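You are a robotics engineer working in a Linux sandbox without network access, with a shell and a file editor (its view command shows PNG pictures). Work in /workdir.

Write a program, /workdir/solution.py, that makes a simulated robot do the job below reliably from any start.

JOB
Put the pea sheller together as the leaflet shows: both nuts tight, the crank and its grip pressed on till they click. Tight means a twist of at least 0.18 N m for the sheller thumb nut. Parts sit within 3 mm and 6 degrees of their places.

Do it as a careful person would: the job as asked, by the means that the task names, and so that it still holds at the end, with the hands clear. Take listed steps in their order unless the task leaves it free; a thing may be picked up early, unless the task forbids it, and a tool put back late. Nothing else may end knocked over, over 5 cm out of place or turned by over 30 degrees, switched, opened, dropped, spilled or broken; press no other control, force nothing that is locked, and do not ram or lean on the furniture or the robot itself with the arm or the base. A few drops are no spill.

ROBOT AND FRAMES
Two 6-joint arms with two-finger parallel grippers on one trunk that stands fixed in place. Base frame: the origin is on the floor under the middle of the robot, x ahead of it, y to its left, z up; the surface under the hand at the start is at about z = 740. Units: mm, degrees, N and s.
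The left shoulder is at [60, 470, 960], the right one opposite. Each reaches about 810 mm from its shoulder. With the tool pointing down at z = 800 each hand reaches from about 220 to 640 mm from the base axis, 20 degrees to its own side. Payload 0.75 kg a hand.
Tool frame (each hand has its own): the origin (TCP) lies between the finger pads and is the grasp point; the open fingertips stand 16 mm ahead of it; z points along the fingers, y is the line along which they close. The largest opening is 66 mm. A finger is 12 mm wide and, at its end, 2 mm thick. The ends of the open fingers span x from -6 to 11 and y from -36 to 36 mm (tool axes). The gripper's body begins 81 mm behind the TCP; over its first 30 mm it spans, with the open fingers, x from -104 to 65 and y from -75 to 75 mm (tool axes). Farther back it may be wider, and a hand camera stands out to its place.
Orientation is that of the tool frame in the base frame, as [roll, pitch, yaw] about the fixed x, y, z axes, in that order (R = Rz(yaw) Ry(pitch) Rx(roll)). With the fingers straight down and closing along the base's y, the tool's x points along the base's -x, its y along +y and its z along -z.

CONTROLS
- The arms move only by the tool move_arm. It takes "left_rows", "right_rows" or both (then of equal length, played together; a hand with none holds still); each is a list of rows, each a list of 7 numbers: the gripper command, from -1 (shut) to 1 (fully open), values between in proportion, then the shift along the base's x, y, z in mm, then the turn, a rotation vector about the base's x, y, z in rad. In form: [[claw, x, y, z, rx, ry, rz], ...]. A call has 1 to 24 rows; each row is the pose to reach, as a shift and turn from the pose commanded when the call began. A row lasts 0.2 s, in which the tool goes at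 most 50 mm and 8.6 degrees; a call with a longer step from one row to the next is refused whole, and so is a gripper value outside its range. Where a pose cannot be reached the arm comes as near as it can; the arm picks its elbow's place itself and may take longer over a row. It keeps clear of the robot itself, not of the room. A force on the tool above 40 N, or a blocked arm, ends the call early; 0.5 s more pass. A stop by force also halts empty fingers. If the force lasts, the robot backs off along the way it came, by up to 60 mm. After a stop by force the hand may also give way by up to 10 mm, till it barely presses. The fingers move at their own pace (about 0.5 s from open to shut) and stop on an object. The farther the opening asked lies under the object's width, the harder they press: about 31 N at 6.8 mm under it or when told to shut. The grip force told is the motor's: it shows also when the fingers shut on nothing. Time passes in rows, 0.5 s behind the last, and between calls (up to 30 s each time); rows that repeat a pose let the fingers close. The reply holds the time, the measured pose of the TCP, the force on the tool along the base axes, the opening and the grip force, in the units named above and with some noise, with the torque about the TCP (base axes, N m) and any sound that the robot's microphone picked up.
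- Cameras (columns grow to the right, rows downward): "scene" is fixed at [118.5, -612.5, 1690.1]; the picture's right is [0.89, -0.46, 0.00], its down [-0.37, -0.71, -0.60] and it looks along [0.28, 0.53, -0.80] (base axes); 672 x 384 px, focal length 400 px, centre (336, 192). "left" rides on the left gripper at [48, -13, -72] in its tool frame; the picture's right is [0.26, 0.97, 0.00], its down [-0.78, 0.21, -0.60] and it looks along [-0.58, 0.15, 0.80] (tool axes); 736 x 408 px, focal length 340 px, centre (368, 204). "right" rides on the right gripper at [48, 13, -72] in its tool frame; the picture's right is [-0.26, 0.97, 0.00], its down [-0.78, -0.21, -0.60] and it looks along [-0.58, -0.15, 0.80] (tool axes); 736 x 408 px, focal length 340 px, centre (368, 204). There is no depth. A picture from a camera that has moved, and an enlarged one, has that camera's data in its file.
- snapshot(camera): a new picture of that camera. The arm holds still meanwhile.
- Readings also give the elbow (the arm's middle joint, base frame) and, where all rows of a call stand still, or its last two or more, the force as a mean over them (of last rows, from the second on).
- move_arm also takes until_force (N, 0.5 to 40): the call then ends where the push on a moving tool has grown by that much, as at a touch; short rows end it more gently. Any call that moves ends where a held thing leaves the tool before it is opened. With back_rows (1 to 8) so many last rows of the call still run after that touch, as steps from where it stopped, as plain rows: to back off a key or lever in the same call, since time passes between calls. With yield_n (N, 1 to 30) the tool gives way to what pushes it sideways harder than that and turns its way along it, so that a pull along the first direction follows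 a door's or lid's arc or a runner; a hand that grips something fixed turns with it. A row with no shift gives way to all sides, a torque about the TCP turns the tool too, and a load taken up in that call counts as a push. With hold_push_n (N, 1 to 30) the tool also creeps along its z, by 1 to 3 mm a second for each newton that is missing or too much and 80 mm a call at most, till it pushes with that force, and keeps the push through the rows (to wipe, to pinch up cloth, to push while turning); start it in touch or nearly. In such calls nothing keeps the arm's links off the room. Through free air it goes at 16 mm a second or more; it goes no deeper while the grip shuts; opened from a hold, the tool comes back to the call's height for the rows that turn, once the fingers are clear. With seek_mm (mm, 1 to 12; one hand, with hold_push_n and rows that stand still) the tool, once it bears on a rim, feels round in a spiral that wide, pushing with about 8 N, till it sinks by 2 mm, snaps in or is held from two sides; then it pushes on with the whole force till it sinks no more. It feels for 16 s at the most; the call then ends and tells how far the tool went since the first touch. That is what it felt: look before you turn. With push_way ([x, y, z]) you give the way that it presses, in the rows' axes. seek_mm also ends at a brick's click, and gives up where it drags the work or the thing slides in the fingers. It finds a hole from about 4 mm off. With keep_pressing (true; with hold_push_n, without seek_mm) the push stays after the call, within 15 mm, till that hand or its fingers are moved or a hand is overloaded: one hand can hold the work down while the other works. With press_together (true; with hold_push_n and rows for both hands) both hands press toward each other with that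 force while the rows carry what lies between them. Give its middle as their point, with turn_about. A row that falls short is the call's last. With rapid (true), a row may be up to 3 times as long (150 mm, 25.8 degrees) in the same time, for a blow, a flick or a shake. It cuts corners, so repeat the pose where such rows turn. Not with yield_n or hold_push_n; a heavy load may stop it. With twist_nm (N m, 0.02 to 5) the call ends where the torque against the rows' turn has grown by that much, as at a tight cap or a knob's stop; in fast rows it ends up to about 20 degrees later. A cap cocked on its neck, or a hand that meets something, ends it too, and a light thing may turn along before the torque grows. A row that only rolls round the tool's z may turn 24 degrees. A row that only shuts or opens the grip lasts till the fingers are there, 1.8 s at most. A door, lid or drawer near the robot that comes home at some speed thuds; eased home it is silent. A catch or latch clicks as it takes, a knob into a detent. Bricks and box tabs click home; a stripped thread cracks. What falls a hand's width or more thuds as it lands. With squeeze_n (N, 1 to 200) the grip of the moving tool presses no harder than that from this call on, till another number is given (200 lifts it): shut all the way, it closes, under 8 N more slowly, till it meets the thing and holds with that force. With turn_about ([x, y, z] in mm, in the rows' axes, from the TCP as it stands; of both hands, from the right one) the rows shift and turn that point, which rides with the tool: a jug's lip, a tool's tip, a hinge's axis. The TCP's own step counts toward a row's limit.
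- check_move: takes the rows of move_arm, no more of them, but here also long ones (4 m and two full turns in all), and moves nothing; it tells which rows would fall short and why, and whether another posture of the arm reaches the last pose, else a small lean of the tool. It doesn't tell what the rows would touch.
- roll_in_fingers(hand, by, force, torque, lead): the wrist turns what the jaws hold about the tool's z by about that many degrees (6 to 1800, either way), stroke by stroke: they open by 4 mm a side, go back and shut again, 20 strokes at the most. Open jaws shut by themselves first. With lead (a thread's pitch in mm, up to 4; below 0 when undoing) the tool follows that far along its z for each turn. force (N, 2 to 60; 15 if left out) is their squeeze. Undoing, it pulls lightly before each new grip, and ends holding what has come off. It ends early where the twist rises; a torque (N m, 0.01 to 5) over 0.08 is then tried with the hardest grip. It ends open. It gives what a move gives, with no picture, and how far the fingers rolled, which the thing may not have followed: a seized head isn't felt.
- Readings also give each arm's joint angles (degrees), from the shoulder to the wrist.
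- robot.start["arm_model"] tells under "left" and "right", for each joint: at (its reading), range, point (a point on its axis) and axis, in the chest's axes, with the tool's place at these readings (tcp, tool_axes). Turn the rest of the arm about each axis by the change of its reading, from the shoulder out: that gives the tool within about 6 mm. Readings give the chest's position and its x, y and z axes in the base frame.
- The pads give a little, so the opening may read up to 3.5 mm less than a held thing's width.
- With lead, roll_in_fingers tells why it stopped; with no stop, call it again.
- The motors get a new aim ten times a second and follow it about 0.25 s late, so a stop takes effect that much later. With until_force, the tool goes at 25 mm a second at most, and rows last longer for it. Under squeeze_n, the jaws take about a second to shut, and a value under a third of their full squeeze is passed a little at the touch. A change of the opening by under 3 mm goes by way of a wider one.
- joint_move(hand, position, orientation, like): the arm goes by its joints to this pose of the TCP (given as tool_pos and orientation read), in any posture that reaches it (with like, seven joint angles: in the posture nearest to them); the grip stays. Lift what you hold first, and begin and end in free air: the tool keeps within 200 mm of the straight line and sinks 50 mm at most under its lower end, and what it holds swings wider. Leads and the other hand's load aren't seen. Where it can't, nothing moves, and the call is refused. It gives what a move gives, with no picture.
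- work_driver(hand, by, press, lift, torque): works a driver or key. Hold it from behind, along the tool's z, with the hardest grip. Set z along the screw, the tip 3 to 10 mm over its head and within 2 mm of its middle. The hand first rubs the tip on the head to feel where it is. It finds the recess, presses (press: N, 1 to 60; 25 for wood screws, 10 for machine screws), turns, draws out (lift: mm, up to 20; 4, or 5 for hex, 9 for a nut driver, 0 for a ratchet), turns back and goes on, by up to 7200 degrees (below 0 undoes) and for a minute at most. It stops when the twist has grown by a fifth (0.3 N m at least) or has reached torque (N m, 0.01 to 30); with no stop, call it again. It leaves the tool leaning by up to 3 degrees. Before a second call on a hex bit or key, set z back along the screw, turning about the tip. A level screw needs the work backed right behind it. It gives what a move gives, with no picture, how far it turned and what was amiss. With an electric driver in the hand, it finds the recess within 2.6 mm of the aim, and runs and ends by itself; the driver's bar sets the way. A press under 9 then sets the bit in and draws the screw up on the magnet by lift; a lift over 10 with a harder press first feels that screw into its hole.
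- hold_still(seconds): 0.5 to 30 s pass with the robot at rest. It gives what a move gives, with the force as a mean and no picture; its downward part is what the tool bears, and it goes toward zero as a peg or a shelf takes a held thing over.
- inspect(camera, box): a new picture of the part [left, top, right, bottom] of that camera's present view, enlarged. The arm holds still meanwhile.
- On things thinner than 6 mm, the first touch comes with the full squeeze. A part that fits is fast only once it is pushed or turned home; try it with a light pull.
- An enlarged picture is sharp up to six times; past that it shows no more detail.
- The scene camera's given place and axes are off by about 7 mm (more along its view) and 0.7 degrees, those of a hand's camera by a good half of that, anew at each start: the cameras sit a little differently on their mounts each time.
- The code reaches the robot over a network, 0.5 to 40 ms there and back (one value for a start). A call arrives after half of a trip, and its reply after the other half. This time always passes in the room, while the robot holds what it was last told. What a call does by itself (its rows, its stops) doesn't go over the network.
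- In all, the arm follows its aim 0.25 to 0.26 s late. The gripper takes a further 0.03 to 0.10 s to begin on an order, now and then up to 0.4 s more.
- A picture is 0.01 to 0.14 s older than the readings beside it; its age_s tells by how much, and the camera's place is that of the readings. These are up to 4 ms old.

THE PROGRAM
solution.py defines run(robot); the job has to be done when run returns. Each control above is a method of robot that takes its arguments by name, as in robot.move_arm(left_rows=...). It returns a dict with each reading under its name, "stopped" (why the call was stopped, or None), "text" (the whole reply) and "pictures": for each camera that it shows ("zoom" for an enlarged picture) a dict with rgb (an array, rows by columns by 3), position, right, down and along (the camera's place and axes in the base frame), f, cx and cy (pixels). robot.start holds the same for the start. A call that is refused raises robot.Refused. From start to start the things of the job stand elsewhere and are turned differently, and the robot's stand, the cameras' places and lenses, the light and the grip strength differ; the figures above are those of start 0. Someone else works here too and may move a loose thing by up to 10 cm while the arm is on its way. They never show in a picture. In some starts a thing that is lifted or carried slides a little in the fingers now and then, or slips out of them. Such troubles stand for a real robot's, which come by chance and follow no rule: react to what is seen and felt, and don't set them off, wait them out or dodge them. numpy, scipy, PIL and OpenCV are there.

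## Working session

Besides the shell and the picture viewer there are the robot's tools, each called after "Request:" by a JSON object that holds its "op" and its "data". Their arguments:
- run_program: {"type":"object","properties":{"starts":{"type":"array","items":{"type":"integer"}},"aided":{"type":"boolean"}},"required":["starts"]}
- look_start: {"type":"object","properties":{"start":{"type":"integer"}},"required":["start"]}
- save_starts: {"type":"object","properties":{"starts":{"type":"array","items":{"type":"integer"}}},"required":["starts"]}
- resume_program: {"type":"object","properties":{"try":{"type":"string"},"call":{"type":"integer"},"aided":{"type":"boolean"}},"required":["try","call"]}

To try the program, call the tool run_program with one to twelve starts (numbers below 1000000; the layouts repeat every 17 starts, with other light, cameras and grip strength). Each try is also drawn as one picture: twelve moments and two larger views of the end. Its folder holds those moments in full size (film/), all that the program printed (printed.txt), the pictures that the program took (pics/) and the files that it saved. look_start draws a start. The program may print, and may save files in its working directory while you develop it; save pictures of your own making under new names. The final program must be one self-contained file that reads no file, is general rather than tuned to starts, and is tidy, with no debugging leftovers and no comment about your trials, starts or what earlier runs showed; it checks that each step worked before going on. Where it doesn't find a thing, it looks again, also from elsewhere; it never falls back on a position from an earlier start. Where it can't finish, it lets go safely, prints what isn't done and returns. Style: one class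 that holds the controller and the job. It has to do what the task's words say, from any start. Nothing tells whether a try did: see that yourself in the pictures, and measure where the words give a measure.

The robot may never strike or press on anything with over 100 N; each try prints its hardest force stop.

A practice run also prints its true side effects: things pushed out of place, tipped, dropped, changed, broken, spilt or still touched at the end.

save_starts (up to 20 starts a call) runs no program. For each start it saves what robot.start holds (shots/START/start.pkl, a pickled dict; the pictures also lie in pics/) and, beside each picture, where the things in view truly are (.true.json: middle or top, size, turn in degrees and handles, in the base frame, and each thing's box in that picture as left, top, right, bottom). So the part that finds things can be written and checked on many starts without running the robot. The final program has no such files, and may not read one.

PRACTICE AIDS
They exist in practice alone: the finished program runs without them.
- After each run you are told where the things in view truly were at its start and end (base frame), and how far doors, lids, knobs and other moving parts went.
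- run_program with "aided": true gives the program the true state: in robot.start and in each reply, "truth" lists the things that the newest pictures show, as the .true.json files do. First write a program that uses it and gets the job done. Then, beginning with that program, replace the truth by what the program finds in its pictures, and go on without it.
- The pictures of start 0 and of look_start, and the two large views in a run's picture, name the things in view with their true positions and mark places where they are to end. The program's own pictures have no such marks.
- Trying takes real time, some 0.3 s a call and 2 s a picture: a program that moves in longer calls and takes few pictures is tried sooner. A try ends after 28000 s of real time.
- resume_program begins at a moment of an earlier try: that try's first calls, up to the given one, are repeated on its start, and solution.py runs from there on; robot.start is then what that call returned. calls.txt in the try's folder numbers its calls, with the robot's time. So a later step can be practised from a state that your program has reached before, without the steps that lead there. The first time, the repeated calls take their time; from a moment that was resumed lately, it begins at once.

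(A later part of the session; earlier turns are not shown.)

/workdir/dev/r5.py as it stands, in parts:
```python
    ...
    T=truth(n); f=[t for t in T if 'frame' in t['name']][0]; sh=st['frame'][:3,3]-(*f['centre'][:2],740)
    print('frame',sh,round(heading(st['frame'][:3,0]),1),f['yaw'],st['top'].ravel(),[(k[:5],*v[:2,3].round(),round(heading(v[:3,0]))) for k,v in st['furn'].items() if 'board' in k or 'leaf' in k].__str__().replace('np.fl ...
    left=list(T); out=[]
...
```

Request:
{"op": "run_program", "data": {"starts": [17,18,19,20,21,22,23,24,25,26,27,31], "aided": true}}

```text
start 17: the program ran to its end; ended at 1602 s after 1188 calls; force stops 0; side effects: none; picture: runs/027_start17/film.png
truly, at the start (base frame, mm): sheller frame middle [366.0, 42.0, 822.0], turned 86.0 degrees; bronze bearing fork middle [443.0, 428.0, 773.0], turned -78.0 degrees; black pressure block middle [278.0, 320.0, 757.0], turned 76.0 degrees; roller spring middle [336.0, 244.0, 758.0], turned 102.0 degrees; tin pod guide middle [513.0, -118.0, 754.0], turned 3.0 degrees; bronze bearing fork middle [374.0, 163.0, 764.0], turned -1.0 degrees; black pressure block middle [519.0, 229.0, 761.0], turned -68.0 degrees; tin pod guide middle [565.0, -230.0, 763.0], turned -90.0 degrees; white pea catcher middle [319.0, -194.0, 764.0], turned 77.0 degrees; yellow hull catcher middle [557.0, 61.0, 755.0], turned 71.0 degrees; green drive roller middle [565.0, 328.0, 766.0], turned -176.0 degrees; cream top roller middle [500.0, 340.0, 766.0], turned -167.0 degrees; blue bridge plate middle [475.0, -442.0, 759.0], turned 62.0 degrees; sheller thumb nut middle [494.0, 170.0, 753.0], turned -76.0 degrees; sheller thumb nut middle [469.0, 234.0, 757.0], turned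 -173.0 degrees; sheller crank middle [378.0, -378.0, 763.0], turned 92.0 degrees
truly, at the end (base frame, mm): sheller frame middle [326.0, 73.0, 822.0], turned 68.0 degrees; bronze bearing fork middle [349.0, 131.0, 824.0], turned 68.0 degrees; black pressure block middle [348.0, 131.0, 861.0], turned -112.0 degrees; tin pod guide middle [365.0, 58.0, 824.0], turned -112.0 degrees; bronze bearing fork middle [303.0, 16.0, 824.0], turned 68.0 degrees; black pressure block middle [303.0, 15.0, 861.0], turned -112.0 degrees; roller spring middle [349.0, 131.0, 872.0], turned -144.0 degrees; tin pod guide middle [287.0, 89.0, 824.0], turned -112.0 degrees; white pea catcher middle [386.0, 50.0, 767.0], turned 68.0 degrees; yellow hull catcher middle [266.0, 99.0, 767.0], turned 68.0 degrees; green drive roller middle [330.0, 84.0, 813.0], turned 158.0 degrees; cream top roller middle [325.0, 73.0, 843.0], turned 158.0 degrees; blue bridge plate middle [324.0, 75.0, 893.0], turned 68.0 degrees; sheller thumb nut middle [284.0, 23.0, 897.0], turned -149.0 degrees; sheller thumb nut middle [330.0, 138.0, 897.0], turned 167.0 degrees; sheller crank middle [362.0, 162.0, 788.0], turned -23.0 degrees
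setback: the fingers met something on the way to the pod guide
setback: the fingers didn't close on the thumb nut as they should
setback: the frame wasn't found
setback: the frame isn't where it was
setback: the frame wasn't found
setback: the frame isn't where it was
setback: the frame wasn't found
setback: the frame isn't where it was
setback: the frame wasn't found
setback: the frame isn't where it was
setback: the frame wasn't found
setback: the frame isn't where it was
setback: the frame isn't where it was
setback: the crank grip isn't where it was
setback: the crank grip isn't where it was
setback: the crank grip isn't where it was
The pea sheller is put together.

start 18: the program ran to its end; ended at 1030 s after 823 calls; force stops 0; side effects: none; picture: runs/027_start18/film.png
truly, at the start (base frame, mm): sheller frame middle [465.0, 137.0, 822.0], turned -75.0 degrees; bronze bearing fork middle [317.0, 511.0, 773.0], turned 15.0 degrees; black pressure block middle [495.0, 296.0, 761.0], turned 162.0 degrees; roller spring middle [288.0, 637.0, 749.0], turned -60.0 degrees; tin pod guide middle [495.0, -130.0, 763.0], turned -90.0 degrees; bronze bearing fork middle [275.0, 527.0, 764.0], turned 174.0 degrees; black pressure block middle [382.0, 330.0, 761.0], turned -171.0 degrees; roller spring middle [372.0, 399.0, 758.0], turned 140.0 degrees; tin pod guide middle [565.0, -130.0, 763.0], turned -90.0 degrees; white pea catcher middle [307.0, -169.0, 764.0], turned 80.0 degrees; yellow hull catcher middle [304.0, -62.0, 764.0], turned 172.0 degrees; green drive roller middle [565.0, 428.0, 766.0], turned -160.0 degrees; cream top roller middle [500.0, 440.0, 766.0], turned 129.0 degrees; blue bridge plate middle [480.0, -308.0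, 761.0], turned 153.0 degrees; sheller thumb nut middle [447.0, 487.0, 757.0], turned -25.0 degrees; sheller thumb nut middle [689.0, 390.0, 748.0], turned -142.0 degrees
truly, at the end (base frame, mm): sheller frame middle [358.0, 108.0, 822.0], turned -89.0 degrees; bronze bearing fork middle [357.0, 170.0, 824.0], turned 91.0 degrees; black pressure block middle [359.0, 45.0, 861.0], turned 91.0 degrees; roller spring middle [359.0, 45.0, 872.0], turned -44.0 degrees; tin pod guide middle [316.0, 106.0, 824.0], turned -89.0 degrees; bronze bearing fork middle [360.0, 45.0, 824.0], turned 91.0 degrees; black pressure block middle [356.0, 170.0, 861.0], turned -89.0 degrees; roller spring middle [357.0, 170.0, 872.0], turned 137.0 degrees; tin pod guide middle [384.0, -109.0, 763.0], turned -165.0 degrees; white pea catcher middle [294.0, 107.0, 767.0], turned 91.0 degrees; yellow hull catcher middle [423.0, 108.0, 767.0], turned 91.0 degrees; green drive roller middle [358.0, 96.0, 813.0], turned 1.0 degrees; cream top roller middle [359.0, 107.0, 843.0], turned 2.0 degrees; blue bridge plate middle [480.0, -308.0, 761.0], turned 153.0 degrees; sheller thumb nut middle [443.0, 487.0, 757.0], turned -24.0 degrees; sheller thumb nut middle [689.0, 390.0, 748.0], turned -142.0 degrees
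setback: the bearing fork has left the fingers
setback: no clear way for the arm
setback: the pod guide isn't where it was
setback: the pod guide isn't where it was
setback: the pod guide isn't where it was
setback: the pod guide isn't where it was
setback: the pod guide isn't where it was
setback: the pod guide isn't where it was
setback: the pod guide isn't where it was
setback: the pod guide isn't where it was
setback: the pod guide isn't where it was
setback: the pod guide isn't where it was
setback: the pod guide isn't where it was
setback: the pod guide isn't where it was
stopped: the pod guide couldn't be fitted
not done: pod guide, bridge, thumb nut, thumb nut, crank, crank grip

start 19: the program ran to its end; ended at 1416 s after 1067 calls; force stops 0; side effects: none; picture: runs/027_start19/film.png
truly, at the start (base frame, mm): sheller frame middle [554.0, 0.0, 822.0], turned -83.0 degrees; bronze bearing fork middle [392.0, 92.0, 764.0], turned 129.0 degrees; black pressure block middle [450.0, 418.0, 757.0], turned 129.0 degrees; roller spring middle [378.0, 420.0, 749.0], turned -97.0 degrees; tin pod guide middle [545.0, -280.0, 763.0], turned -90.0 degrees; bronze bearing fork middle [502.0, 423.0, 764.0], turned 65.0 degrees; black pressure block middle [344.0, 315.0, 761.0], turned -55.0 degrees; roller spring middle [353.0, -21.0, 749.0], turned -40.0 degrees; tin pod guide middle [616.0, -267.0, 763.0], turned -86.0 degrees; white pea catcher middle [343.0, -309.0, 764.0], turned -3.0 degrees; yellow hull catcher middle [468.0, -255.0, 764.0], turned -90.0 degrees; green drive roller middle [615.0, 278.0, 766.0], turned -174.0 degrees; cream top roller middle [550.0, 290.0, 766.0], turned -164.0 degrees; blue bridge plate middle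 [438.0, -482.0, 758.0], turned -178.0 degrees; sheller thumb nut middle [391.0, 178.0, 757.0], turned 119.0 degrees; sheller thumb nut middle [583.0, 394.0, 757.0], turned 169.0 degrees
truly, at the end (base frame, mm): sheller frame middle [384.0, -2.0, 822.0], turned -91.0 degrees; bronze bearing fork middle [385.0, 60.0, 824.0], turned -91.0 degrees; tin pod guide middle [342.0, -2.0, 824.0], turned -91.0 degrees; bronze bearing fork middle [384.0, -64.0, 824.0], turned -90.0 degrees; black pressure block middle [385.0, 60.0, 861.0], turned -91.0 degrees; tin pod guide middle [426.0, -3.0, 824.0], turned -91.0 degrees; white pea catcher middle [319.0, -3.0, 767.0], turned 89.0 degrees; yellow hull catcher middle [448.0, -2.0, 767.0], turned -90.0 degrees; green drive roller middle [384.0, -13.0, 813.0], turned 180.0 degrees; cream top roller middle [384.0, -1.0, 843.0], turned 179.0 degrees; blue bridge plate middle [386.0, -3.0, 893.0], turned -91.0 degrees; sheller thumb nut middle [404.0, 60.0, 897.0], turned -36.0 degrees; sheller thumb nut middle [403.0, -64.0, 897.0], turned 94.0 degrees; sheller crank middle [385.0, -97.0, 788.0], turned 0.0 degrees; black crank grip middle [386.0, -111.0, 761.0], turned 0.0 degrees; sheller guide board middle [500.0, -330.0, 759.0], turned -90.0 degrees
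setback: no clear way for the arm
setback: the fingers met something on the way to the bearing fork
setback: the fingers met something on the way to the bearing fork
The pea sheller is put together.

start 20: the program ran to its end; ended at 3912 s after 3409 calls; force stops 0; side effects: none; picture: runs/027_start20/film.png
truly, at the start (base frame, mm): sheller frame middle [535.0, 75.0, 822.0], turned -90.0 degrees; bronze bearing fork middle [565.0, 185.0, 755.0], turned 4.0 degrees; black pressure block middle [426.0, 338.0, 761.0], turned -77.0 degrees; roller spring middle [326.0, 208.0, 749.0], turned -88.0 degrees; tin pod guide middle [362.0, -71.0, 761.0], turned 85.0 degrees; bronze bearing fork middle [677.0, 385.0, 764.0], turned 162.0 degrees; black pressure block middle [316.0, 289.0, 752.0], turned -154.0 degrees; roller spring middle [469.0, 197.0, 749.0], turned -142.0 degrees; tin pod guide middle [597.0, -334.0, 763.0], turned -90.0 degrees; white pea catcher middle [346.0, -385.0, 762.0], turned 124.0 degrees; yellow hull catcher middle [468.0, -155.0, 764.0], turned -90.0 degrees; green drive roller middle [615.0, 378.0, 766.0], turned 180.0 degrees; cream top roller middle [550.0, 390.0, 766.0], turned -180.0 degrees; blue bridge plate middle [457.0, -363.0, 761.0], turned 77.0 degrees; sheller thumb nut middle [350.0, 160.0, 748.0], turned -27.0 degrees; sheller thumb nut middle [348.0, 104.0, 748.0], turned 61.0 degrees
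truly, at the end (base frame, mm): sheller frame middle [378.0, 117.0, 822.0], turned -92.0 degrees; tin pod guide middle [362.0, -71.0, 761.0], turned 85.0 degrees; bronze bearing fork middle [376.0, 54.0, 824.0], turned -92.0 degrees; roller spring middle [526.0, 252.0, 758.0], turned -92.0 degrees; tin pod guide middle [597.0, -334.0, 763.0], turned -90.0 degrees; yellow hull catcher middle [441.0, 116.0, 767.0], turned 88.0 degrees; green drive roller middle [378.0, 105.0, 813.0], turned -2.0 degrees; cream top roller middle [379.0, 113.0, 847.0], turned -64.0 degrees; blue bridge plate middle [457.0, -363.0, 761.0], turned 77.0 degrees; sheller crank middle [458.0, -37.0, 754.0], turned 171.0 degrees; black crank grip middle [535.0, -231.0, 769.0], turned -172.0 degrees; sheller roller board middle [497.0, 370.0, 759.0], turned -90.0 degrees; sheller guide board middle [500.0, -230.0, 759.0], turned -90.0 degrees
setback: the thumb nut isn't where it was
setback: the fingers met something on the way to the bearing fork
setback: the bearing fork isn't where it was
setback: the cream roller doesn't sit in its seat
setback: the cream roller isn't where it was
stopped: the cream roller couldn't be fitted
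not done: cream roller, pressure block, pressure block, spring, spring, pod guide, pod guide, bridge, thumb nut, thumb nut, crank, crank grip

start 21: the program ran to its end; ended at 678 s after 528 calls; force stops 0; side effects: none; picture: runs/027_start21/film.png
truly, at the start (base frame, mm): sheller frame middle [496.0, 61.0, 822.0], turned -97.0 degrees; bronze bearing fork middle [363.0, 480.0, 764.0], turned 116.0 degrees; tin pod guide middle [454.0, -180.0, 763.0], turned 136.0 degrees; bronze bearing fork middle [269.0, 210.0, 768.0], turned 77.0 degrees; black pressure block middle [337.0, 393.0, 761.0], turned 31.0 degrees; roller spring middle [306.0, 443.0, 758.0], turned -125.0 degrees; tin pod guide middle [565.0, -230.0, 763.0], turned -90.0 degrees; white pea catcher middle [319.0, 67.0, 755.0], turned -155.0 degrees; yellow hull catcher middle [318.0, -360.0, 764.0], turned 101.0 degrees; green drive roller middle [565.0, 328.0, 766.0], turned 175.0 degrees; cream top roller middle [500.0, 340.0, 766.0], turned -175.0 degrees; blue bridge plate middle [491.0, -463.0, 758.0], turned -59.0 degrees; sheller thumb nut middle [363.0, 230.0, 757.0], turned -144.0 degrees; sheller thumb nut middle [316.0, -88.0, 748.0], turned 167.0 degrees; sheller crank middle [434.0, -302.0, 763.0], turned -40.0 degrees; black crank grip middle [668.0, -254.0, 760.0], turned -4.0 degrees
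truly, at the end (base frame, mm): sheller frame middle [352.0, 94.0, 822.0], turned -91.0 degrees; bronze bearing fork middle [363.0, 480.0, 764.0], turned 116.0 degrees; black pressure block middle [535.0, 465.0, 758.0], turned -25.0 degrees; roller spring middle [323.0, 231.0, 758.0], turned 91.0 degrees; tin pod guide middle [454.0, -180.0, 763.0], turned 136.0 degrees; bronze bearing fork middle [269.0, 210.0, 768.0], turned 77.0 degrees; black pressure block middle [337.0, 393.0, 761.0], turned 31.0 degrees; tin pod guide middle [565.0, -230.0, 763.0], turned -90.0 degrees; white pea catcher middle [420.0, -84.0, 755.0], turned 179.0 degrees; yellow hull catcher middle [318.0, -360.0, 764.0], turned 101.0 degrees; green drive roller middle [565.0, 328.0, 766.0], turned 178.0 degrees; cream top roller middle [500.0, 340.0, 766.0], turned -176.0 degrees; blue bridge plate middle [491.0, -463.0, 758.0], turned -59.0 degrees; sheller thumb nut middle [363.0, 230.0, 757.0], turned -144.0 degrees; sheller thumb nut middle [316.0, -88.0, 748.0], turned 167.0 degrees; sheller crank middle [434.0, -302.0, 763.0], turned -40.0 degrees
setback: no clear way for the arm
setback: no clear way for the arm
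setback: no clear way for the arm
setback: no clear way for the arm
setback: no clear way for the arm
setback: no clear way for the arm
setback: no clear way for the arm
setback: no clear way for the arm
setback: no clear way for the arm
setback: no clear way for the arm
setback: no clear way for the arm
setback: no clear way for the arm
setback: as it is held, the white pea catcher can't be set down there
setback: no clear way for the arm
stopped: the white pea catcher couldn't be fitted
not done: white pea catcher, yellow hull catcher, bearing fork, bearing fork, green roller, cream roller, pressure block, pressure block, spring, spring, pod guide, pod guide, bridge, thumb nut, thumb nut, crank, crank grip

start 22: the program ran to its end; ended at 1489 s after 1090 calls; force stops 1, the hardest at 40 N; side effects: none; picture: runs/027_start22/film.png
truly, at the start (base frame, mm): sheller frame middle [514.0, 0.0, 822.0], turned -78.0 degrees; bronze bearing fork middle [311.0, 122.0, 764.0], turned 113.0 degrees; black pressure block middle [381.0, 287.0, 761.0], turned 11.0 degrees; roller spring middle [555.0, 205.0, 758.0], turned -173.0 degrees; tin pod guide middle [393.0, -190.0, 763.0], turned -60.0 degrees; bronze bearing fork middle [528.0, 155.0, 764.0], turned 1.0 degrees; black pressure block middle [371.0, 430.0, 761.0], turned -122.0 degrees; roller spring middle [393.0, 481.0, 749.0], turned -133.0 degrees; tin pod guide middle [565.0, -230.0, 763.0], turned -90.0 degrees; white pea catcher middle [405.0, -326.0, 764.0], turned 102.0 degrees; yellow hull catcher middle [319.0, 20.0, 755.0], turned -142.0 degrees; green drive roller middle [565.0, 328.0, 766.0], turned 179.0 degrees; cream top roller middle [500.0, 340.0, 766.0],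 turned 129.0 degrees; blue bridge plate middle [558.0, -423.0, 760.0], turned -92.0 degrees; sheller thumb nut middle [442.0, 298.0, 757.0], turned 67.0 degrees; sheller thumb nut middle [478.0, 132.0, 748.0], turned 57.0 degrees
truly, at the end (base frame, mm): sheller frame middle [350.0, 98.0, 822.0], turned -90.0 degrees; bronze bearing fork middle [351.0, 160.0, 824.0], turned -90.0 degrees; black pressure block middle [351.0, 159.0, 861.0], turned 90.0 degrees; tin pod guide middle [308.0, 99.0, 824.0], turned -90.0 degrees; bronze bearing fork middle [350.0, 35.0, 824.0], turned -90.0 degrees; black pressure block middle [349.0, 36.0, 861.0], turned 89.0 degrees; tin pod guide middle [391.0, 97.0, 824.0], turned -90.0 degrees; white pea catcher middle [286.0, 98.0, 767.0], turned 90.0 degrees; yellow hull catcher middle [414.0, 96.0, 767.0], turned -90.0 degrees; green drive roller middle [351.0, 85.0, 813.0], turned 0.0 degrees; cream top roller middle [350.0, 97.0, 843.0], turned 180.0 degrees; blue bridge plate middle [352.0, 98.0, 893.0], turned -91.0 degrees; sheller thumb nut middle [407.0, 23.0, 760.0], turned 172.0 degrees; sheller thumb nut middle [370.0, 160.0, 897.0], turned -130.0 degrees; sheller crank middle [426.0, -469.0, 754.0], turned 136.0 degrees; black crank grip middle [504.0, -125.0, 760.0], turned -90.0 degrees
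setback: the arm was stopped: stopped in row 2 (right hand): the force on the tool passed its limit at 40 N (the readings are from after the stop); the commanded pose is now the measured one
setback: the fingers met something on the way to the bearing fork
setback: no clear way for the arm
setback: no clear way for the arm
setback: the fingers didn't close on the thumb nut as they should
setback: the fingers didn't close on the thumb nut as they should
setback: the fingers didn't close on the thumb nut as they should
setback: the fingers didn't close on the thumb nut as they should
setback: the fingers didn't close on the thumb nut as they should
setback: the fingers didn't close on the thumb nut as they should
setback: the fingers didn't close on the thumb nut as they should
setback: the fingers didn't close on the thumb nut as they should
setback: the fingers didn't close on the thumb nut as they should
setback: the fingers didn't close on the thumb nut as they should
setback: the fingers didn't close on the thumb nut as they should
setback: the fingers didn't close on the thumb nut as they should
setback: the fingers didn't close on the thumb nut as they should
setback: the fingers didn't close on the thumb nut as they should
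stopped: the thumb nut couldn't be fitted
not done: thumb nut, crank, crank grip

start 23: the program ran to its end; ended at 4522 s after 3996 calls; force stops 0; side effects: none; picture: runs/027_start23/film.png
truly, at the start (base frame, mm): sheller frame middle [535.0, -25.0, 822.0], turned -90.0 degrees; bronze bearing fork middle [363.0, 260.0, 773.0], turned 15.0 degrees; black pressure block middle [375.0, 29.0, 752.0], turned 138.0 degrees; roller spring middle [394.0, -37.0, 749.0], turned -131.0 degrees; tin pod guide middle [340.0, -108.0, 754.0], turned 94.0 degrees; bronze bearing fork middle [305.0, 263.0, 764.0], turned -175.0 degrees; black pressure block middle [413.0, 418.0, 757.0], turned 43.0 degrees; roller spring middle [571.0, -139.0, 749.0], turned -115.0 degrees; tin pod guide middle [589.0, -232.0, 763.0], turned -46.0 degrees; white pea catcher middle [348.0, -312.0, 764.0], turned 51.0 degrees; yellow hull catcher middle [450.0, -184.0, 762.0], turned 88.0 degrees; green drive roller middle [615.0, 278.0, 766.0], turned 180.0 degrees; cream top roller middle [550.0, 290.0, 766.0], turned -170.0 degrees; blue bridge plate middle [542.0, -478.0, 760.0], turned 85.0 degrees; sheller thumb nut middle [511.0, 86.0, 748.0], turned -105.0 degrees; sheller thumb nut middle [348.0, 494.0, 748.0], turned 70.0 degrees
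truly, at the end (base frame, mm): sheller frame middle [377.0, 5.0, 822.0], turned -89.0 degrees; bronze bearing fork middle [376.0, 67.0, 824.0], turned 91.0 degrees; black pressure block middle [448.0, 109.0, 752.0], turned -89.0 degrees; roller spring middle [389.0, -127.0, 749.0], turned -137.0 degrees; tin pod guide middle [428.0, -316.0, 763.0], turned 75.0 degrees; bronze bearing fork middle [378.0, -57.0, 824.0], turned -89.0 degrees; black pressure block middle [412.0, 419.0, 757.0], turned 42.0 degrees; roller spring middle [571.0, -139.0, 749.0], turned -115.0 degrees; white pea catcher middle [313.0, 5.0, 767.0], turned 91.0 degrees; yellow hull catcher middle [440.0, 7.0, 767.0], turned 91.0 degrees; green drive roller middle [377.0, -6.0, 813.0], turned 6.0 degrees; cream top roller middle [377.0, 7.0, 847.0], turned 91.0 degrees; blue bridge plate middle [542.0, -478.0, 760.0], turned 85.0 degrees; sheller thumb nut middle [528.0, 114.0, 748.0], turned -105.0 degrees; sheller thumb nut middle [348.0, 494.0, 748.0], turned 70.0 degrees; sheller crank middle [703.0, -373.0, 754.0], turned -81.0 degrees
setback: the cream roller doesn't sit in its seat
setback: the cream roller isn't where it was
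stopped: the cream roller couldn't be fitted
not done: cream roller, pressure block, pressure block, spring, spring, pod guide, pod guide, bridge, thumb nut, thumb nut, crank, crank grip

start 24: the program ran to its end; ended at 1950 s after 1352 calls; force stops 0; side effects: none; picture: runs/027_start24/film.png
truly, at the start (base frame, mm): sheller frame middle [559.0, -6.0, 822.0], turned 91.0 degrees; bronze bearing fork middle [633.0, 474.0, 764.0], turned -72.0 degrees; black pressure block middle [625.0, 119.0, 755.0], turned 60.0 degrees; roller spring middle [443.0, 348.0, 758.0], turned -38.0 degrees; tin pod guide middle [563.0, -138.0, 754.0], turned -10.0 degrees; bronze bearing fork middle [384.0, 326.0, 773.0], turned -20.0 degrees; black pressure block middle [481.0, 111.0, 752.0], turned 120.0 degrees; roller spring middle [404.0, 7.0, 749.0], turned 132.0 degrees; tin pod guide middle [573.0, -306.0, 763.0], turned 85.0 degrees; white pea catcher middle [365.0, -206.0, 764.0], turned -118.0 degrees; yellow hull catcher middle [468.0, -255.0, 764.0], turned -90.0 degrees; green drive roller middle [615.0, 278.0, 766.0], turned -171.0 degrees; cream top roller middle [550.0, 290.0, 766.0], turned -161.0 degrees; blue bridge plate middle [541.0, -454.0, 761.0], turned 0.0 degrees; sheller thumb nut middle [384.0, 91.0, 748.0], turned -126.0 degrees; sheller thumb nut middle [459.0, 420.0, 748.0], turned 105.0 degrees
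truly, at the end (base frame, mm): sheller frame middle [380.0, -14.0, 822.0], turned 90.0 degrees; bronze bearing fork middle [380.0, 48.0, 824.0], turned -90.0 degrees; black pressure block middle [380.0, 48.0, 861.0], turned 90.0 degrees; tin pod guide middle [422.0, -14.0, 824.0], turned -89.0 degrees; tin pod guide middle [338.0, -14.0, 824.0], turned 91.0 degrees; white pea catcher middle [445.0, -13.0, 767.0], turned -90.0 degrees; yellow hull catcher middle [316.0, -14.0, 767.0], turned 90.0 degrees; blue bridge plate middle [379.0, -14.0, 893.0], turned 91.0 degrees; sheller thumb nut middle [360.0, -77.0, 897.0], turned -129.0 degrees; sheller thumb nut middle [359.0, 47.0, 897.0], turned 64.0 degrees; sheller crank middle [380.0, 80.0, 788.0], turned 0.0 degrees; black crank grip middle [381.0, 95.0, 761.0], turned 1.0 degrees; sheller guide board middle [501.0, -330.0, 759.0], turned -90.0 degrees; sheller roller board middle [499.0, 270.0, 759.0], turned -90.0 degrees
setback: no clear way for the arm
setback: no clear way for the arm
setback: no clear way for the arm
setback: no clear way for the arm
setback: no clear way for the arm
setback: the fingers met something on the way to the pressure block
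setback: the fingers met something on the way to the pod guide
setback: no clear way for the arm
setback: as it is held, the crank can't be set down there
setback: as it is held, the crank can't be set down there
The pea sheller is put together.

start 25: the program ran to its end; ended at 1545 s after 1136 calls; force stops 1, the hardest at 40 N; side effects: none; picture: runs/027_start25/film.png
truly, at the start (base frame, mm): sheller frame middle [445.0, -29.0, 822.0], turned -89.0 degrees; bronze bearing fork middle [348.0, 84.0, 764.0], turned -158.0 degrees; black pressure block middle [736.0, 279.0, 752.0], turned -151.0 degrees; roller spring middle [596.0, 119.0, 747.0], turned 4.0 degrees; tin pod guide middle [519.0, -521.0, 754.0], turned -9.0 degrees; bronze bearing fork middle [586.0, 443.0, 750.0], turned 61.0 degrees; black pressure block middle [494.0, 123.0, 757.0], turned -23.0 degrees; roller spring middle [307.0, 83.0, 749.0], turned -58.0 degrees; tin pod guide middle [523.0, -147.0, 754.0], turned 179.0 degrees; white pea catcher middle [358.0, -255.0, 764.0], turned 176.0 degrees; yellow hull catcher middle [463.0, -247.0, 764.0], turned -90.0 degrees; green drive roller middle [615.0, 278.0, 766.0], turned -179.0 degrees; cream top roller middle [550.0, 290.0, 766.0], turned -169.0 degrees; blue bridge plate middle [376.0, -415.0, 761.0], turned -86.0 degrees; sheller thumb nut middle [668.0, 90.0, 748.0], turned 5.0 degrees; sheller crank middle [367.0, -168.0, 760.0], turned 57.0 degrees
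truly, at the end (base frame, mm): sheller frame middle [381.0, 3.0, 822.0], turned -91.0 degrees; black pressure block middle [380.0, -58.0, 861.0], turned 89.0 degrees; tin pod guide middle [424.0, 2.0, 824.0], turned -91.0 degrees; bronze bearing fork middle [381.0, -58.0, 824.0], turned -91.0 degrees; tin pod guide middle [340.0, 4.0, 824.0], turned 89.0 degrees; white pea catcher middle [317.0, 5.0, 767.0], turned 89.0 degrees; yellow hull catcher middle [446.0, 3.0, 767.0], turned -91.0 degrees; green drive roller middle [381.0, -7.0, 813.0], turned 179.0 degrees; blue bridge plate middle [384.0, 3.0, 893.0], turned -91.0 degrees; sheller thumb nut middle [402.0, 65.0, 897.0], turned -14.0 degrees; sheller thumb nut middle [400.0, -59.0, 897.0], turned -9.0 degrees; sheller crank middle [381.0, -91.0, 788.0], turned -1.0 degrees; black crank grip middle [382.0, -106.0, 761.0], turned 179.0 degrees; sheller guide board middle [495.0, -322.0, 759.0], turned -90.0 degrees; sheller roller board middle [497.0, 270.0, 759.0], turned -90.0 degrees
setback: the fingers didn't close on the white pea catcher as they should
setback: the white pea catcher has moved
setback: as it is held, the white pea catcher can't be set down there
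setback: no clear way for the arm
setback: the arm was stopped: stopped in row 1 (left hand): the force on the tool passed its limit at 40 N (the readings are from after the stop); the commanded pose is now the measured one
setback: the fingers didn't close on the thumb nut as they should
The pea sheller is put together.

start 26: the program ran to its end; ended at 1809 s after 1333 calls; force stops 0; side effects: none; picture: runs/027_start26/film.png
truly, at the start (base frame, mm): sheller frame middle [530.0, 25.0, 822.0], turned -87.0 degrees; bronze bearing fork middle [447.0, 321.0, 773.0], turned 24.0 degrees; black pressure block middle [345.0, 186.0, 761.0], turned 143.0 degrees; roller spring middle [698.0, 379.0, 749.0], turned 114.0 degrees; tin pod guide middle [501.0, -104.0, 754.0], turned -2.0 degrees; bronze bearing fork middle [664.0, 141.0, 764.0], turned 18.0 degrees; black pressure block middle [387.0, 42.0, 752.0], turned -63.0 degrees; roller spring middle [506.0, 341.0, 758.0], turned -62.0 degrees; tin pod guide middle [615.0, -230.0, 763.0], turned -90.0 degrees; white pea catcher middle [533.0, -322.0, 764.0], turned -130.0 degrees; yellow hull catcher middle [468.0, -205.0, 764.0], turned -90.0 degrees; green drive roller middle [615.0, 328.0, 766.0], turned 177.0 degrees; cream top roller middle [550.0, 340.0, 766.0], turned 123.0 degrees; blue bridge plate middle [471.0, -459.0, 757.0], turned -147.0 degrees; sheller thumb nut middle [357.0, 314.0, 757.0], turned -117.0 degrees; sheller thumb nut middle [309.0, 360.0, 748.0], turned -88.0 degrees
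truly, at the end (base frame, mm): sheller frame middle [379.0, 98.0, 822.0], turned -91.0 degrees; black pressure block middle [378.0, 37.0, 861.0], turned 89.0 degrees; tin pod guide middle [338.0, 99.0, 824.0], turned -91.0 degrees; bronze bearing fork middle [378.0, 37.0, 824.0], turned 89.0 degrees; tin pod guide middle [422.0, 97.0, 824.0], turned 89.0 degrees; white pea catcher middle [314.0, 98.0, 767.0], turned -91.0 degrees; yellow hull catcher middle [443.0, 98.0, 767.0], turned 89.0 degrees; green drive roller middle [378.0, 88.0, 813.0], turned 179.0 degrees; cream top roller middle [379.0, 100.0, 843.0], turned 179.0 degrees; blue bridge plate middle [382.0, 98.0, 893.0], turned -91.0 degrees; sheller thumb nut middle [400.0, 160.0, 897.0], turned -61.0 degrees; sheller thumb nut middle [399.0, 36.0, 897.0], turned -163.0 degrees; sheller crank middle [381.0, 4.0, 788.0], turned 0.0 degrees; black crank grip middle [385.0, -11.0, 761.0], turned 179.0 degrees; sheller roller board middle [498.0, 325.0, 759.0], turned -90.0 degrees; sheller guide board middle [500.0, -280.0, 759.0], turned -90.0 degrees
setback: no grasp reaches the bearing fork
setback: the fingers met something on the way to the bearing fork
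setback: no grasp reaches the bearing fork
setback: no grasp reaches the spring
setback: the spring has moved
setback: the frame isn't where it was
The pea sheller is put together.

start 27: the program ran to its end; ended at 1845 s after 1405 calls; force stops 0; side effects: none; picture: runs/027_start27/film.png
truly, at the start (base frame, mm): sheller frame middle [439.0, 91.0, 822.0], turned 109.0 degrees; bronze bearing fork middle [738.0, 395.0, 764.0], turned -157.0 degrees; black pressure block middle [340.0, 536.0, 750.0], turned 148.0 degrees; roller spring middle [508.0, 226.0, 749.0], turned -99.0 degrees; tin pod guide middle [545.0, -180.0, 763.0], turned -90.0 degrees; bronze bearing fork middle [368.0, 439.0, 773.0], turned -160.0 degrees; black pressure block middle [454.0, 290.0, 761.0], turned 115.0 degrees; roller spring middle [605.0, 188.0, 749.0], turned 58.0 degrees; tin pod guide middle [615.0, -180.0, 763.0], turned -90.0 degrees; white pea catcher middle [331.0, -111.0, 762.0], turned 100.0 degrees; yellow hull catcher middle [468.0, -155.0, 764.0], turned -90.0 degrees; green drive roller middle [615.0, 391.0, 766.0], turned -169.0 degrees; cream top roller middle [550.0, 402.0, 766.0], turned -159.0 degrees; blue bridge plate middle [572.0, -421.0, 757.0], turned -131.0 degrees; sheller thumb nut middle [624.0, 138.0, 748.0], turned 167.0 degrees; sheller thumb nut middle [475.0, 395.0, 757.0], turned 32.0 degrees
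truly, at the end (base frame, mm): sheller frame middle [378.0, 87.0, 822.0], turned 96.0 degrees; bronze bearing fork middle [372.0, 148.0, 824.0], turned -84.0 degrees; black pressure block middle [372.0, 148.0, 861.0], turned -84.0 degrees; tin pod guide middle [420.0, 90.0, 824.0], turned -84.0 degrees; tin pod guide middle [336.0, 82.0, 824.0], turned -84.0 degrees; white pea catcher middle [442.0, 93.0, 767.0], turned 96.0 degrees; yellow hull catcher middle [315.0, 81.0, 767.0], turned 95.0 degrees; blue bridge plate middle [376.0, 85.0, 893.0], turned 95.0 degrees; sheller thumb nut middle [364.0, 23.0, 897.0], turned -144.0 degrees; sheller thumb nut middle [352.0, 146.0, 897.0], turned 4.0 degrees; sheller crank middle [370.0, 181.0, 788.0], turned 5.0 degrees; black crank grip middle [370.0, 195.0, 761.0], turned 6.0 degrees; sheller roller board middle [497.0, 382.0, 759.0], turned -89.0 degrees; sheller guide board middle [500.0, -230.0, 759.0], turned -90.0 degrees
setback: the arm was stopped: out of reach
setback: the bearing fork has left the fingers
setback: the spring isn't where it was
setback: the spring has moved
setback: the spring isn't where it was
setback: the pod guide has moved
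setback: no clear way for the arm
The pea sheller is put together.

start 31: the program ran to its end; ended at 1887 s after 1354 calls; force stops 0; side effects: none; picture: runs/027_start31/film.png
truly, at the start (base frame, mm): sheller frame middle [512.0, 165.0, 822.0], turned 149.0 degrees; bronze bearing fork middle [407.0, 629.0, 764.0], turned 135.0 degrees; black pressure block middle [315.0, 348.0, 752.0], turned 103.0 degrees; roller spring middle [465.0, 318.0, 747.0], turned -171.0 degrees; tin pod guide middle [545.0, -80.0, 763.0], turned -90.0 degrees; bronze bearing fork middle [340.0, 213.0, 764.0], turned 121.0 degrees; black pressure block middle [470.0, 443.0, 761.0], turned -82.0 degrees; roller spring middle [333.0, 302.0, 749.0], turned 75.0 degrees; tin pod guide middle [615.0, -80.0, 763.0], turned -90.0 degrees; white pea catcher middle [362.0, -57.0, 764.0], turned -42.0 degrees; yellow hull catcher middle [468.0, -55.0, 764.0], turned -90.0 degrees; green drive roller middle [615.0, 478.0, 766.0], turned 178.0 degrees; cream top roller middle [550.0, 490.0, 766.0], turned -169.0 degrees; blue bridge plate middle [530.0, -285.0, 759.0], turned -66.0 degrees; sheller thumb nut middle [330.0, 562.0, 752.0], turned 64.0 degrees; sheller thumb nut middle [343.0, 430.0, 757.0], turned -2.0 degrees
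truly, at the end (base frame, mm): sheller frame middle [385.0, 93.0, 822.0], turned 96.0 degrees; black pressure block middle [391.0, 31.0, 861.0], turned -84.0 degrees; tin pod guide middle [427.0, 97.0, 824.0], turned 96.0 degrees; bronze bearing fork middle [391.0, 31.0, 824.0], turned 96.0 degrees; tin pod guide middle [344.0, 89.0, 824.0], turned -85.0 degrees; white pea catcher middle [449.0, 99.0, 767.0], turned -85.0 degrees; yellow hull catcher middle [322.0, 88.0, 767.0], turned -84.0 degrees; green drive roller middle [384.0, 104.0, 813.0], turned -174.0 degrees; blue bridge plate middle [383.0, 94.0, 893.0], turned 96.0 degrees; sheller thumb nut middle [359.0, 153.0, 897.0], turned 87.0 degrees; sheller thumb nut middle [371.0, 30.0, 897.0], turned 1.0 degrees; sheller crank middle [378.0, 188.0, 788.0], turned 5.0 degrees; black crank grip middle [379.0, 202.0, 761.0], turned 6.0 degrees; sheller roller board middle [496.0, 470.0, 759.0], turned -90.0 degrees
setback: no clear way for the arm
setback: no clear way for the arm
setback: no clear way for the arm
setback: no clear way for the arm
setback: no clear way for the arm
setback: no clear way for the arm
setback: no clear way for the arm
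setback: no clear way for the arm
setback: no clear way for the arm
setback: no clear way for the arm
The pea sheller is put together.
```

```bash
cd /workdir; for n in 17 18 19 20 21 22 23 24 25 26 27 31; do tail -1 runs/027_start$n/o.txt; done; grep -h ROUTE runs/027_start*/o.txt | sed 's/np.float64//g; s/[()]//g' | cut -c1-170 | head -40
```

```text
===== [1188 1602s] end cpu 265 wall 2734
===== [823 1030s] end cpu 221 wall 1888
===== [1067 1416s] end cpu 268 wall 2680
===== [3409 3912s] end cpu 1049 wall 6632
===== [528 678s] end cpu 243 wall 1459
===== [1090 1488s] end cpu 274 wall 2569
===== [3996 4522s] end cpu 1245 wall 7459
===== [1352 1950s] end cpu 467 wall 3581
===== [1136 1544s] end cpu 289 wall 2808
===== [1333 1809s] end cpu 397 wall 3843
===== [1405 1845s] end cpu 396 wall 3460
===== [1354 1887s] end cpu 430 wall 3333
[608 743s] ROUTE right [40.57, 45.82, 72.26, -29.91, 42.38, 59.41] [50.05, 37.38, 91.81, 41.19, 38.55, -84.96] [18.8 10.6]
[332 398s] ROUTE right [21.42, 34.9, 89.3, 17.35, 51.63, -79.39] [45.59, 65.16, 31.71, 10.22, 73.53, -46.56] [17.5  7.2]
[204 245s] ROUTE right [48.16, 39.32, 82.06, 0.12, 58.47, 48.33] [70.93, 64.67, 31.66, 0.42, 83.59, 161.82] [22.  13.7]
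[226 275s] ROUTE right [47.64, 40.8, 79.22, 0.04, 60.01, 32.8] [70.9, 64.77, 31.5, 0.41, 83.81, 161.8] [24.6 13.7]
[249 304s] ROUTE right [46.13, 41.82, 77.12, -0.15, 61.05, 46.1] [70.94, 64.84, 31.45, 0.29, 83.92, 161.96] [22.6 13.7]
[275 338s] ROUTE right [47.21, 40.72, 78.98, -0.23, 59.51, 92.24] [70.88, 64.19, 32.36, 0.3, 83.33, 161.98] [16.1 13.7]
[298 368s] ROUTE right [46.36, 41.78, 77.06, -0.25, 61.15, 76.03] [70.91, 64.83, 31.2, 0.39, 84.07, 161.87] [17.3 13.7]
[324 399s] ROUTE right [45.23, 42.4, 75.94, 0.26, 61.6, 45.09] [70.91, 64.73, 31.32, 0.51, 83.7, 161.83] [20.5 13.7]
[347 431s] ROUTE right [43.89, 42.15, 76.46, 0.05, 61.07, 74.16] [70.89, 64.94, 31.08, 0.38, 83.93, 161.88] [15.6 13.7]
[370 462s] ROUTE right [42.46, 43.88, 72.92, -0.06, 62.93, 57.49] [70.99, 64.62, 31.45, 0.2, 83.89, 162.02] [17.3 13.7]
[392 491s] ROUTE right [41.31, 45.09, 70.77, 0.14, 63.7, 56.09] [71.02, 65.22, 30.61, 0.2, 84.38, 162.19] [17.4 13.7]
[415 524s] ROUTE right [41.18, 47.49, 66.02, 0.18, 66.22, 55.78] [71.06, 64.92, 31.13, 0.05, 84.34, 162.22] [26.3 13.7]
[438 557s] ROUTE right [43.99, 45.38, 70.05, -0.21, 64.16, 89.38] [71.0, 64.88, 30.93, 0.14, 84.27, 161.98] [22.9 13.7]
[461 588s] ROUTE right [43.31, 44.35, 72.08, 0.36, 63.33, 57.4] [71.0, 65.07, 31.02, 0.2, 83.95, 162.07] [23.8 13.7]
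[514 651s] ROUTE right [44.11, 42.44, 75.47, -0.22, 61.69, 73.98] [70.98, 65.02, 30.95, 0.56, 83.83, 161.83] [18.1 13.7]
[671 908s] ROUTE right [25.71, 51.59, 56.68, -0.59, 71.26, 25.58] [57.97, 35.66, 88.74, -1.7, 55.85, 88.79] [21.1 23. ]
[699 950s] ROUTE right [27.29, 48.94, 60.97, -0.16, 69.61, 11.98] [58.02, 36.91, 85.92, -1.27, 57.09, 88.58] [28.2 18.1]
[261 327s] ROUTE right [29.95, 30.11, 96.78, -0.44, 53.14, -59.76] [63.14, 42.26, 75.99, 0.1, 61.08, -27.17] [30.  13.7]
[287 363s] ROUTE right [33.34, 33.03, 91.41, -1.08, 55.26, -131.6] [62.79, 41.76, 76.88, 0.28, 61.49, 152.88] [30.  13.7]
[313 406s] ROUTE right [34.27, 32.51, 92.38, 0.48, 55.0, 19.08] [63.57, 42.53, 75.05, -0.59, 62.35, -26.15] [28.6 13.7]
[335 434s] ROUTE right [34.41, 34.47, 89.08, 0.03, 56.52, 18.57] [63.47, 42.4, 75.76, -0.36, 61.23, -26.38] [29.3 13.7]
[360 465s] ROUTE right [33.25, 35.66, 87.16, 0.13, 57.24, 32.13] [63.73, 43.25, 73.89, -0.94, 63.56, -25.46] [26.5 13.7]
[821 1117s] ROUTE left [-35.57, 34.43, 107.03, -73.42, 35.59, -66.9] [-72.18, 41.24, 60.21, 39.98, 59.13, 107.28] [14.4 15. ]
[310 399s] ROUTE right [13.74, 30.06, 97.06, -0.73, 53.06, 117.93] [64.2, 45.96, 68.65, 0.02, 65.47, -24.1] [18.1 13.7]
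[1180 1591s] ROUTE left [-64.98, 61.98, 48.82, 30.42, 28.85, 138.92] [-21.12, 20.41, 126.99, -78.39, 41.4, 132.08] [18.  10.9]
[281 337s] ROUTE right [51.1, 38.54, 86.31, -36.11, 40.96, 75.68] [72.48, 48.55, 68.71, -33.79, 55.45, 85.08] [27.4 10.1]
[967 1300s] ROUTE left [-71.24, 54.93, 62.4, 51.14, 58.64, -98.84] [-18.2, 20.68, 129.24, -81.68, 41.51, -43.28] [25.3 11.2]
[993 1340s] ROUTE left [-72.88, 52.96, 66.65, 52.83, 57.35, -101.65] [-18.63, 20.04, 129.67, -81.28, 40.59, -45.23] [24.  11.2]
[1018 1380s] ROUTE left [-73.51, 52.92, 67.63, 53.85, 57.08, -102.63] [-18.96, 20.02, 129.85, -81.61, 39.85, -44.29] [23.8 11.2]
[1042 1419s] ROUTE left [-72.9, 52.24, 68.48, 53.77, 56.8, -103.2] [-19.06, 19.65, 130.16, -82.21, 39.66, -42.92] [20.6 11.2]
[1070 1462s] ROUTE left [-71.66, 50.46, 72.98, 57.98, 44.65, -95.84] [-18.79, 19.99, 129.02, -78.49, 40.3, -46.51] [22.  11.2]
[1098 1507s] ROUTE left [-70.06, 50.87, 71.08, 54.88, 33.41, -81.09] [-18.12, 20.77, 129.1, -80.37, 41.84, -46.04] [13.9 11.2]
[1123 1546s] ROUTE left [-71.33, 57.77, 57.02, 48.27, 39.66, -73.98] [-18.71, 20.08, 130.07, -82.15, 40.31, -44.52] [30.  11.2]
[1149 1589s] ROUTE left [-70.97, 48.56, 76.16, 58.6, 42.0, -95.78] [-18.47, 19.9, 130.17, -81.79, 40.47, -43.12] [15.5 11.2]
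[1174 1638s] ROUTE left [-65.77, 53.49, 67.33, 46.13, 20.08, 121.84] [-19.53, 19.75, 128.79, -79.18, 40.28, 133.98] [21.3 11.2]
```

```bash
cd /workdir && for n in 17 18 19 20 21 22 23 24 25 26 27 31; do grep misfit runs/027_start$n/o.txt | sed "s/^\[[0-9]* [0-9]*s\] misfit/$n/"; done | sort -k2,3 -s | sed 's/  */ /g' | awk '{print}' | cut -c1-130 | grep -E "cream|nut|crank|spring" | head -90
```

```text
26 crank 0.56 403 [ 0.1 0.8 0. 0.6 -0.5 -1. ] none v 452
17 crank 0.59 490 [-0.3 0.6 0.1 -0.2 -0.6 0. ] TRUE [-0.2 -0.2 0.5] yaw 91 tilt 90 v 300
24 crank 0.59 387 [-0.2 1.1 0. 0.7 -0.9 -1.6] none v 352
25 crank 0.64 492 [-0.2 0.3 -0.1 0.2 0.9 -1.6] TRUE [-2.2 0.7 0.5] yaw -96 tilt 90 v 295
19 crank 0.67 480 [ 0.4 0.2 -0.3 0.6 0.9 -0.9] TRUE [-1.2 0.7 0.5] yaw 91 tilt 90 v 309
27 crank 0.72 537 [ 1.4 0.6 0.1 -0.7 -1.3 -1. ] none v 497
31 crank 0.75 540 [ 0.9 0.4 0.1 -0.1 -1.1 1. ] none v 361
17 crank grip 0.54 283 [-0.4 -0.8 0. 0.2 0.5 1.4] none v 352
19 crank grip 0.53 259 [-0.3 -0.5 0. 0.6 0.9 -0.4] none v 318
24 crank grip 0.61 284 [ 1.4 -0.4 -0. 0.7 -1.4 -3.1] none v 365
25 crank grip 0.63 287 [ 0.3 -0.5 -0. 0.5 0.8 -0.7] none v 304
26 crank grip 0.54 256 [ 0. -0.4 -0. 0.5 -0.3 -0.8] none v 461
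27 crank grip 0.65 284 [ 1.1 -0.2 -0. 0.5 -1.5 -3. ] TRUE [-2.8 -1.4 0.5] yaw -90 tilt 90 v 510
31 crank grip 0.69 285 [ 1.1 -0.2 -0. 0.1 -0.7 -2.1] TRUE [-2. -1.4 0.3] yaw -90 tilt 90 v 374
17 cream roller 0.66 628 [-0.1 0.1 0. 0.5 -0.1 -1.1] TRUE [-1. 0. 0.5] yaw -87 tilt 90 v 176
18 cream roller 0.62 731 [-0.1 -1.8 0. -1.4 0.5 1.2] TRUE [2. 1. 0.5] yaw -89 tilt 90 v 156
19 cream roller 0.7 703 [-0.1 -0.8 -0. 0.1 0.3 0. ] TRUE [0. 0. 0.5] yaw 105 tilt 90 v 234
20 cream roller 0.6 716 [ 0. -7.1 0. -7.8 -0. 0.8] TRUE [4. 1.1 4.5] yaw 28 tilt 97 v 221
20 cream roller 0.78 706 [-0.1 -7.6 4. -5.2 1.1 2.5] TRUE [4. 1.1 4.5] yaw 28 tilt 97 v 223
20 cream roller 0.31 586 [ 0.8 -1.6 -0. 0.1 1.7 1.6] TRUE [4. 1.1 4.5] yaw 28 tilt 97 v 225
20 cream roller 0.56 560 [ 1.4 -5. -0. -3.8 1.1 2.5] TRUE [4. 1.1 4.5] yaw 28 tilt 97 v 227
22 cream roller 0.7 693 [ 0.3 -2.4 -0. -4.4 0.5 0.3] TRUE [1. 1. 2.5] yaw 48 tilt 94 v 165
23 cream roller 0.78 633 [ 0.4 5. -0.1 -5.1 0.2 -2.2] TRUE [-2. 0. 4.5] yaw -180 tilt 97 v 197
23 cream roller 0.82 712 [-0.3 6.9 -0. -1.5 0.3 -1.3] TRUE [-2. 0. 4.5] yaw -180 tilt 97 v 199
23 cream roller 0.8 441 [-0.2 7.1 0.4 -4.7 -0.5 -2.4] TRUE [-2. 0. 4.5] yaw -180 tilt 97 v 201
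23 cream roller 0.69 570 [-0.3 6.7 -0. -1.1 -0.4 -2.4] TRUE [-2. 0. 4.5] yaw -180 tilt 97 v 203
24 cream roller 0.66 729 [-0.3 2.4 -0. -2.1 -0.2 -0.2] TRUE [0. 0. 0.5] yaw -90 tilt 90 v 218
25 cream roller 0.65 732 [-0.2 -1.4 0. -1.1 0.4 0.2] TRUE [-0. 1. 0.5] yaw 93 tilt 90 v 214
26 cream roller 0.81 696 [-0.3 -0.1 0. -0.7 -0.1 1.6] TRUE [ 1. -1. 0.5] yaw 90 tilt 90 v 327
27 cream roller 0.73 644 [-0.3 0.8 0. 0.8 -0.7 -1.1] TRUE [-1.1 -0.9 0.5] yaw 90 tilt 90 v 301
31 cream roller 0.74 632 [-0.3 -0. 0. 1.8 0. -1.1] TRUE [-1. 0.1 0.5] yaw 91 tilt 90 v 188
22 spring 0.47 135 [ 1.3 2.1 -0.1 0.6 0.3 -0.2] TRUE [1. 0.1 1.9] yaw -13 tilt 4 v 195
24 spring 0.49 118 [-0.1 0.6 -0.1 -0.6 -0.2 -0.6] TRUE [0. 0. 1.9] yaw 44 tilt 0 v 253
31 spring 0.49 140 [ 2.1 3.2 0. -0.8 0.3 2. ] TRUE [-1.2 0.5 1.9] yaw 169 tilt 4 v 209
27 spring 0.52 140 [ 0.6 -0.8 -0.2 -0.6 0.6 0.5] TRUE [-1.3 -0.5 1.9] yaw -62 tilt 4 v 336
17 spring 0.54 116 [-0.5 -0.2 -0. -0.5 0.1 -0.6] TRUE [ 0. -1. 1.9] yaw 148 tilt 0 v 204
25 spring 0.56 46 [ 0.8 -1.2 0. 0.5 0.2 1.4] TRUE [ 0.1 -0.8 1.9] yaw 0 tilt 180 v 246
25 spring 0.58 82 [ 0.7 0.4 0.1 0.3 -0.4 0.5] TRUE [ 2. -0.1 1.9] yaw 37 tilt 0 v 239
19 spring 0.59 120 [-2.1 3.1 -0. -0.6 -0.1 3.1] TRUE [-1. -0.1 1.9] yaw 20 tilt 0 v 257
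22 spring 0.59 128 [ 1.4 0.2 0. 0.3 -0.2 -0.1] TRUE [1. 0.9 1.9] yaw -87 tilt 0 v 188
17 spring 0.61 86 [ 3.2 1.8 -0. -1.3 0.4 2.3] TRUE [-1. 1. 1.9] yaw -20 tilt 0 v 197
27 spring 0.63 85 [ 3.8 2.5 -0. -0.8 1. 2.5] TRUE [-0.7 0.7 1.9] yaw 43 tilt 0 v 357
31 spring 0.63 64 [ 3.9 0.4 0. -1.3 -0.5 3.4] TRUE [-0.7 0.7 1.9] yaw 45 tilt 180 v 216
18 spring 0.65 92 [-0.9 3. 0. -0.2 0.5 -0.6] TRUE [ 2. -0.1 1.9] yaw 46 tilt 4 v 186
19 spring 0.66 88 [2. 0.1 0. 0.8 0.5 2.3] TRUE [1. 0.1 1.9] yaw 87 tilt 0 v 264
26 spring 0.67 84 [-3.7 -2. 0. 1.1 -1.1 2.7] TRUE [ 0. -0.9 1.9] yaw -136 tilt 0 v 374
18 spring 0.73 88 [3.3 3.1 0. 0.3 0.3 1.7] TRUE [ 2. -1. 1.9] yaw -134 tilt 0 v 179
19 spring 0.73 75 [ 0. 0.6 0. -0.1 -1.6 11. ] TRUE [-1. -0.1 1.9] yaw 20 tilt 0 v 255
24 spring 0.73 86 [-2.9 0.1 -0. 0.2 -0.2 1.1] TRUE [0. 0. 1.9] yaw 56 tilt 0 v 246
26 spring 0.78 129 [-1.3 -0.2 -0. 0.7 0.2 1.4] TRUE [-0. 0.9 1.9] yaw 0 tilt 0 v 350
17 thumb nut 0.67 260 [-0.5 -1.8 0. -0.2 0.1 1.3] TRUE [-0.1 0.2 0.8] yaw 143 tilt 0 v 280
17 thumb nut 0.64 260 [ 1.1 -1.8 0. 0.6 0.2 0.9] TRUE [-0.2 0.6 0.8] yaw 99 tilt 0 v 288
19 thumb nut 0.75 262 [-0.2 -0.7 -0. 0.9 0.1 0.3] TRUE [-0.3 -1.1 0.8] yaw 55 tilt 0 v 293
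19 thumb nut 0.75 237 [ 0.4 -0.9 0. -0. 0.1 -0.1] TRUE [0.7 0.1 0.8] yaw -175 tilt 0 v 301
22 thumb nut 0.64 259 [ 0.3 2.9 -0. 0.2 -0.3 0.1] TRUE [0. 0. 0.8] yaw -40 tilt 0 v 240
24 thumb nut 0.74 262 [-1. 0.1 0. 0.8 1.3 0.2] TRUE [0. 0. 0.8] yaw 140 tilt 0 v 292
24 thumb nut 0.7 263 [0.5 1.6 0. 1.1 0. 2.8] TRUE [-1. 1. 0.8] yaw -26 tilt 0 v 300
25 thumb nut 0.71 162 [ 1.2 -0.6 0. -0.2 -0.4 -0.4] TRUE [-0.4 -0.1 0.8] yaw 77 tilt 0 v 279
25 thumb nut 0.73 263 [-1.9 0.7 0. -0.2 -0.2 0.8] TRUE [-0.3 0.1 0.8] yaw 82 tilt 0 v 287
26 thumb nut 0.76 263 [-0.1 -0.7 0.1 0.1 0.1 0.8] TRUE [0. 0. 0.8] yaw 29 tilt 0 v 436
26 thumb nut 0.77 262 [-0. -0.9 0.2 0.3 -0.5 0.9] TRUE [-0.4 1.1 0.8] yaw -72 tilt 0 v 444
27 thumb nut 0.75 259 [-0.2 0.9 0.1 -0.1 -0.1 -0. ] TRUE [0.5 0.4 0.8] yaw 120 tilt 0 v 391
27 thumb nut 0.71 259 [ 0.3 -2.3 0. 2.9 -0.1 1.8] TRUE [-0.6 -0.3 0.8] yaw -92 tilt 0 v 399
31 thumb nut 0.71 262 [ 0.3 -2. 0. -0.1 -0.1 0.7] TRUE [-0.4 0.5 0.8] yaw -94 tilt 0 v 249
31 thumb nut 0.7 260 [ 0. -2.4 0. -0.6 0.1 1.1] TRUE [ 0.4 -0.4 0.8] yaw -9 tilt 0 v 257
```

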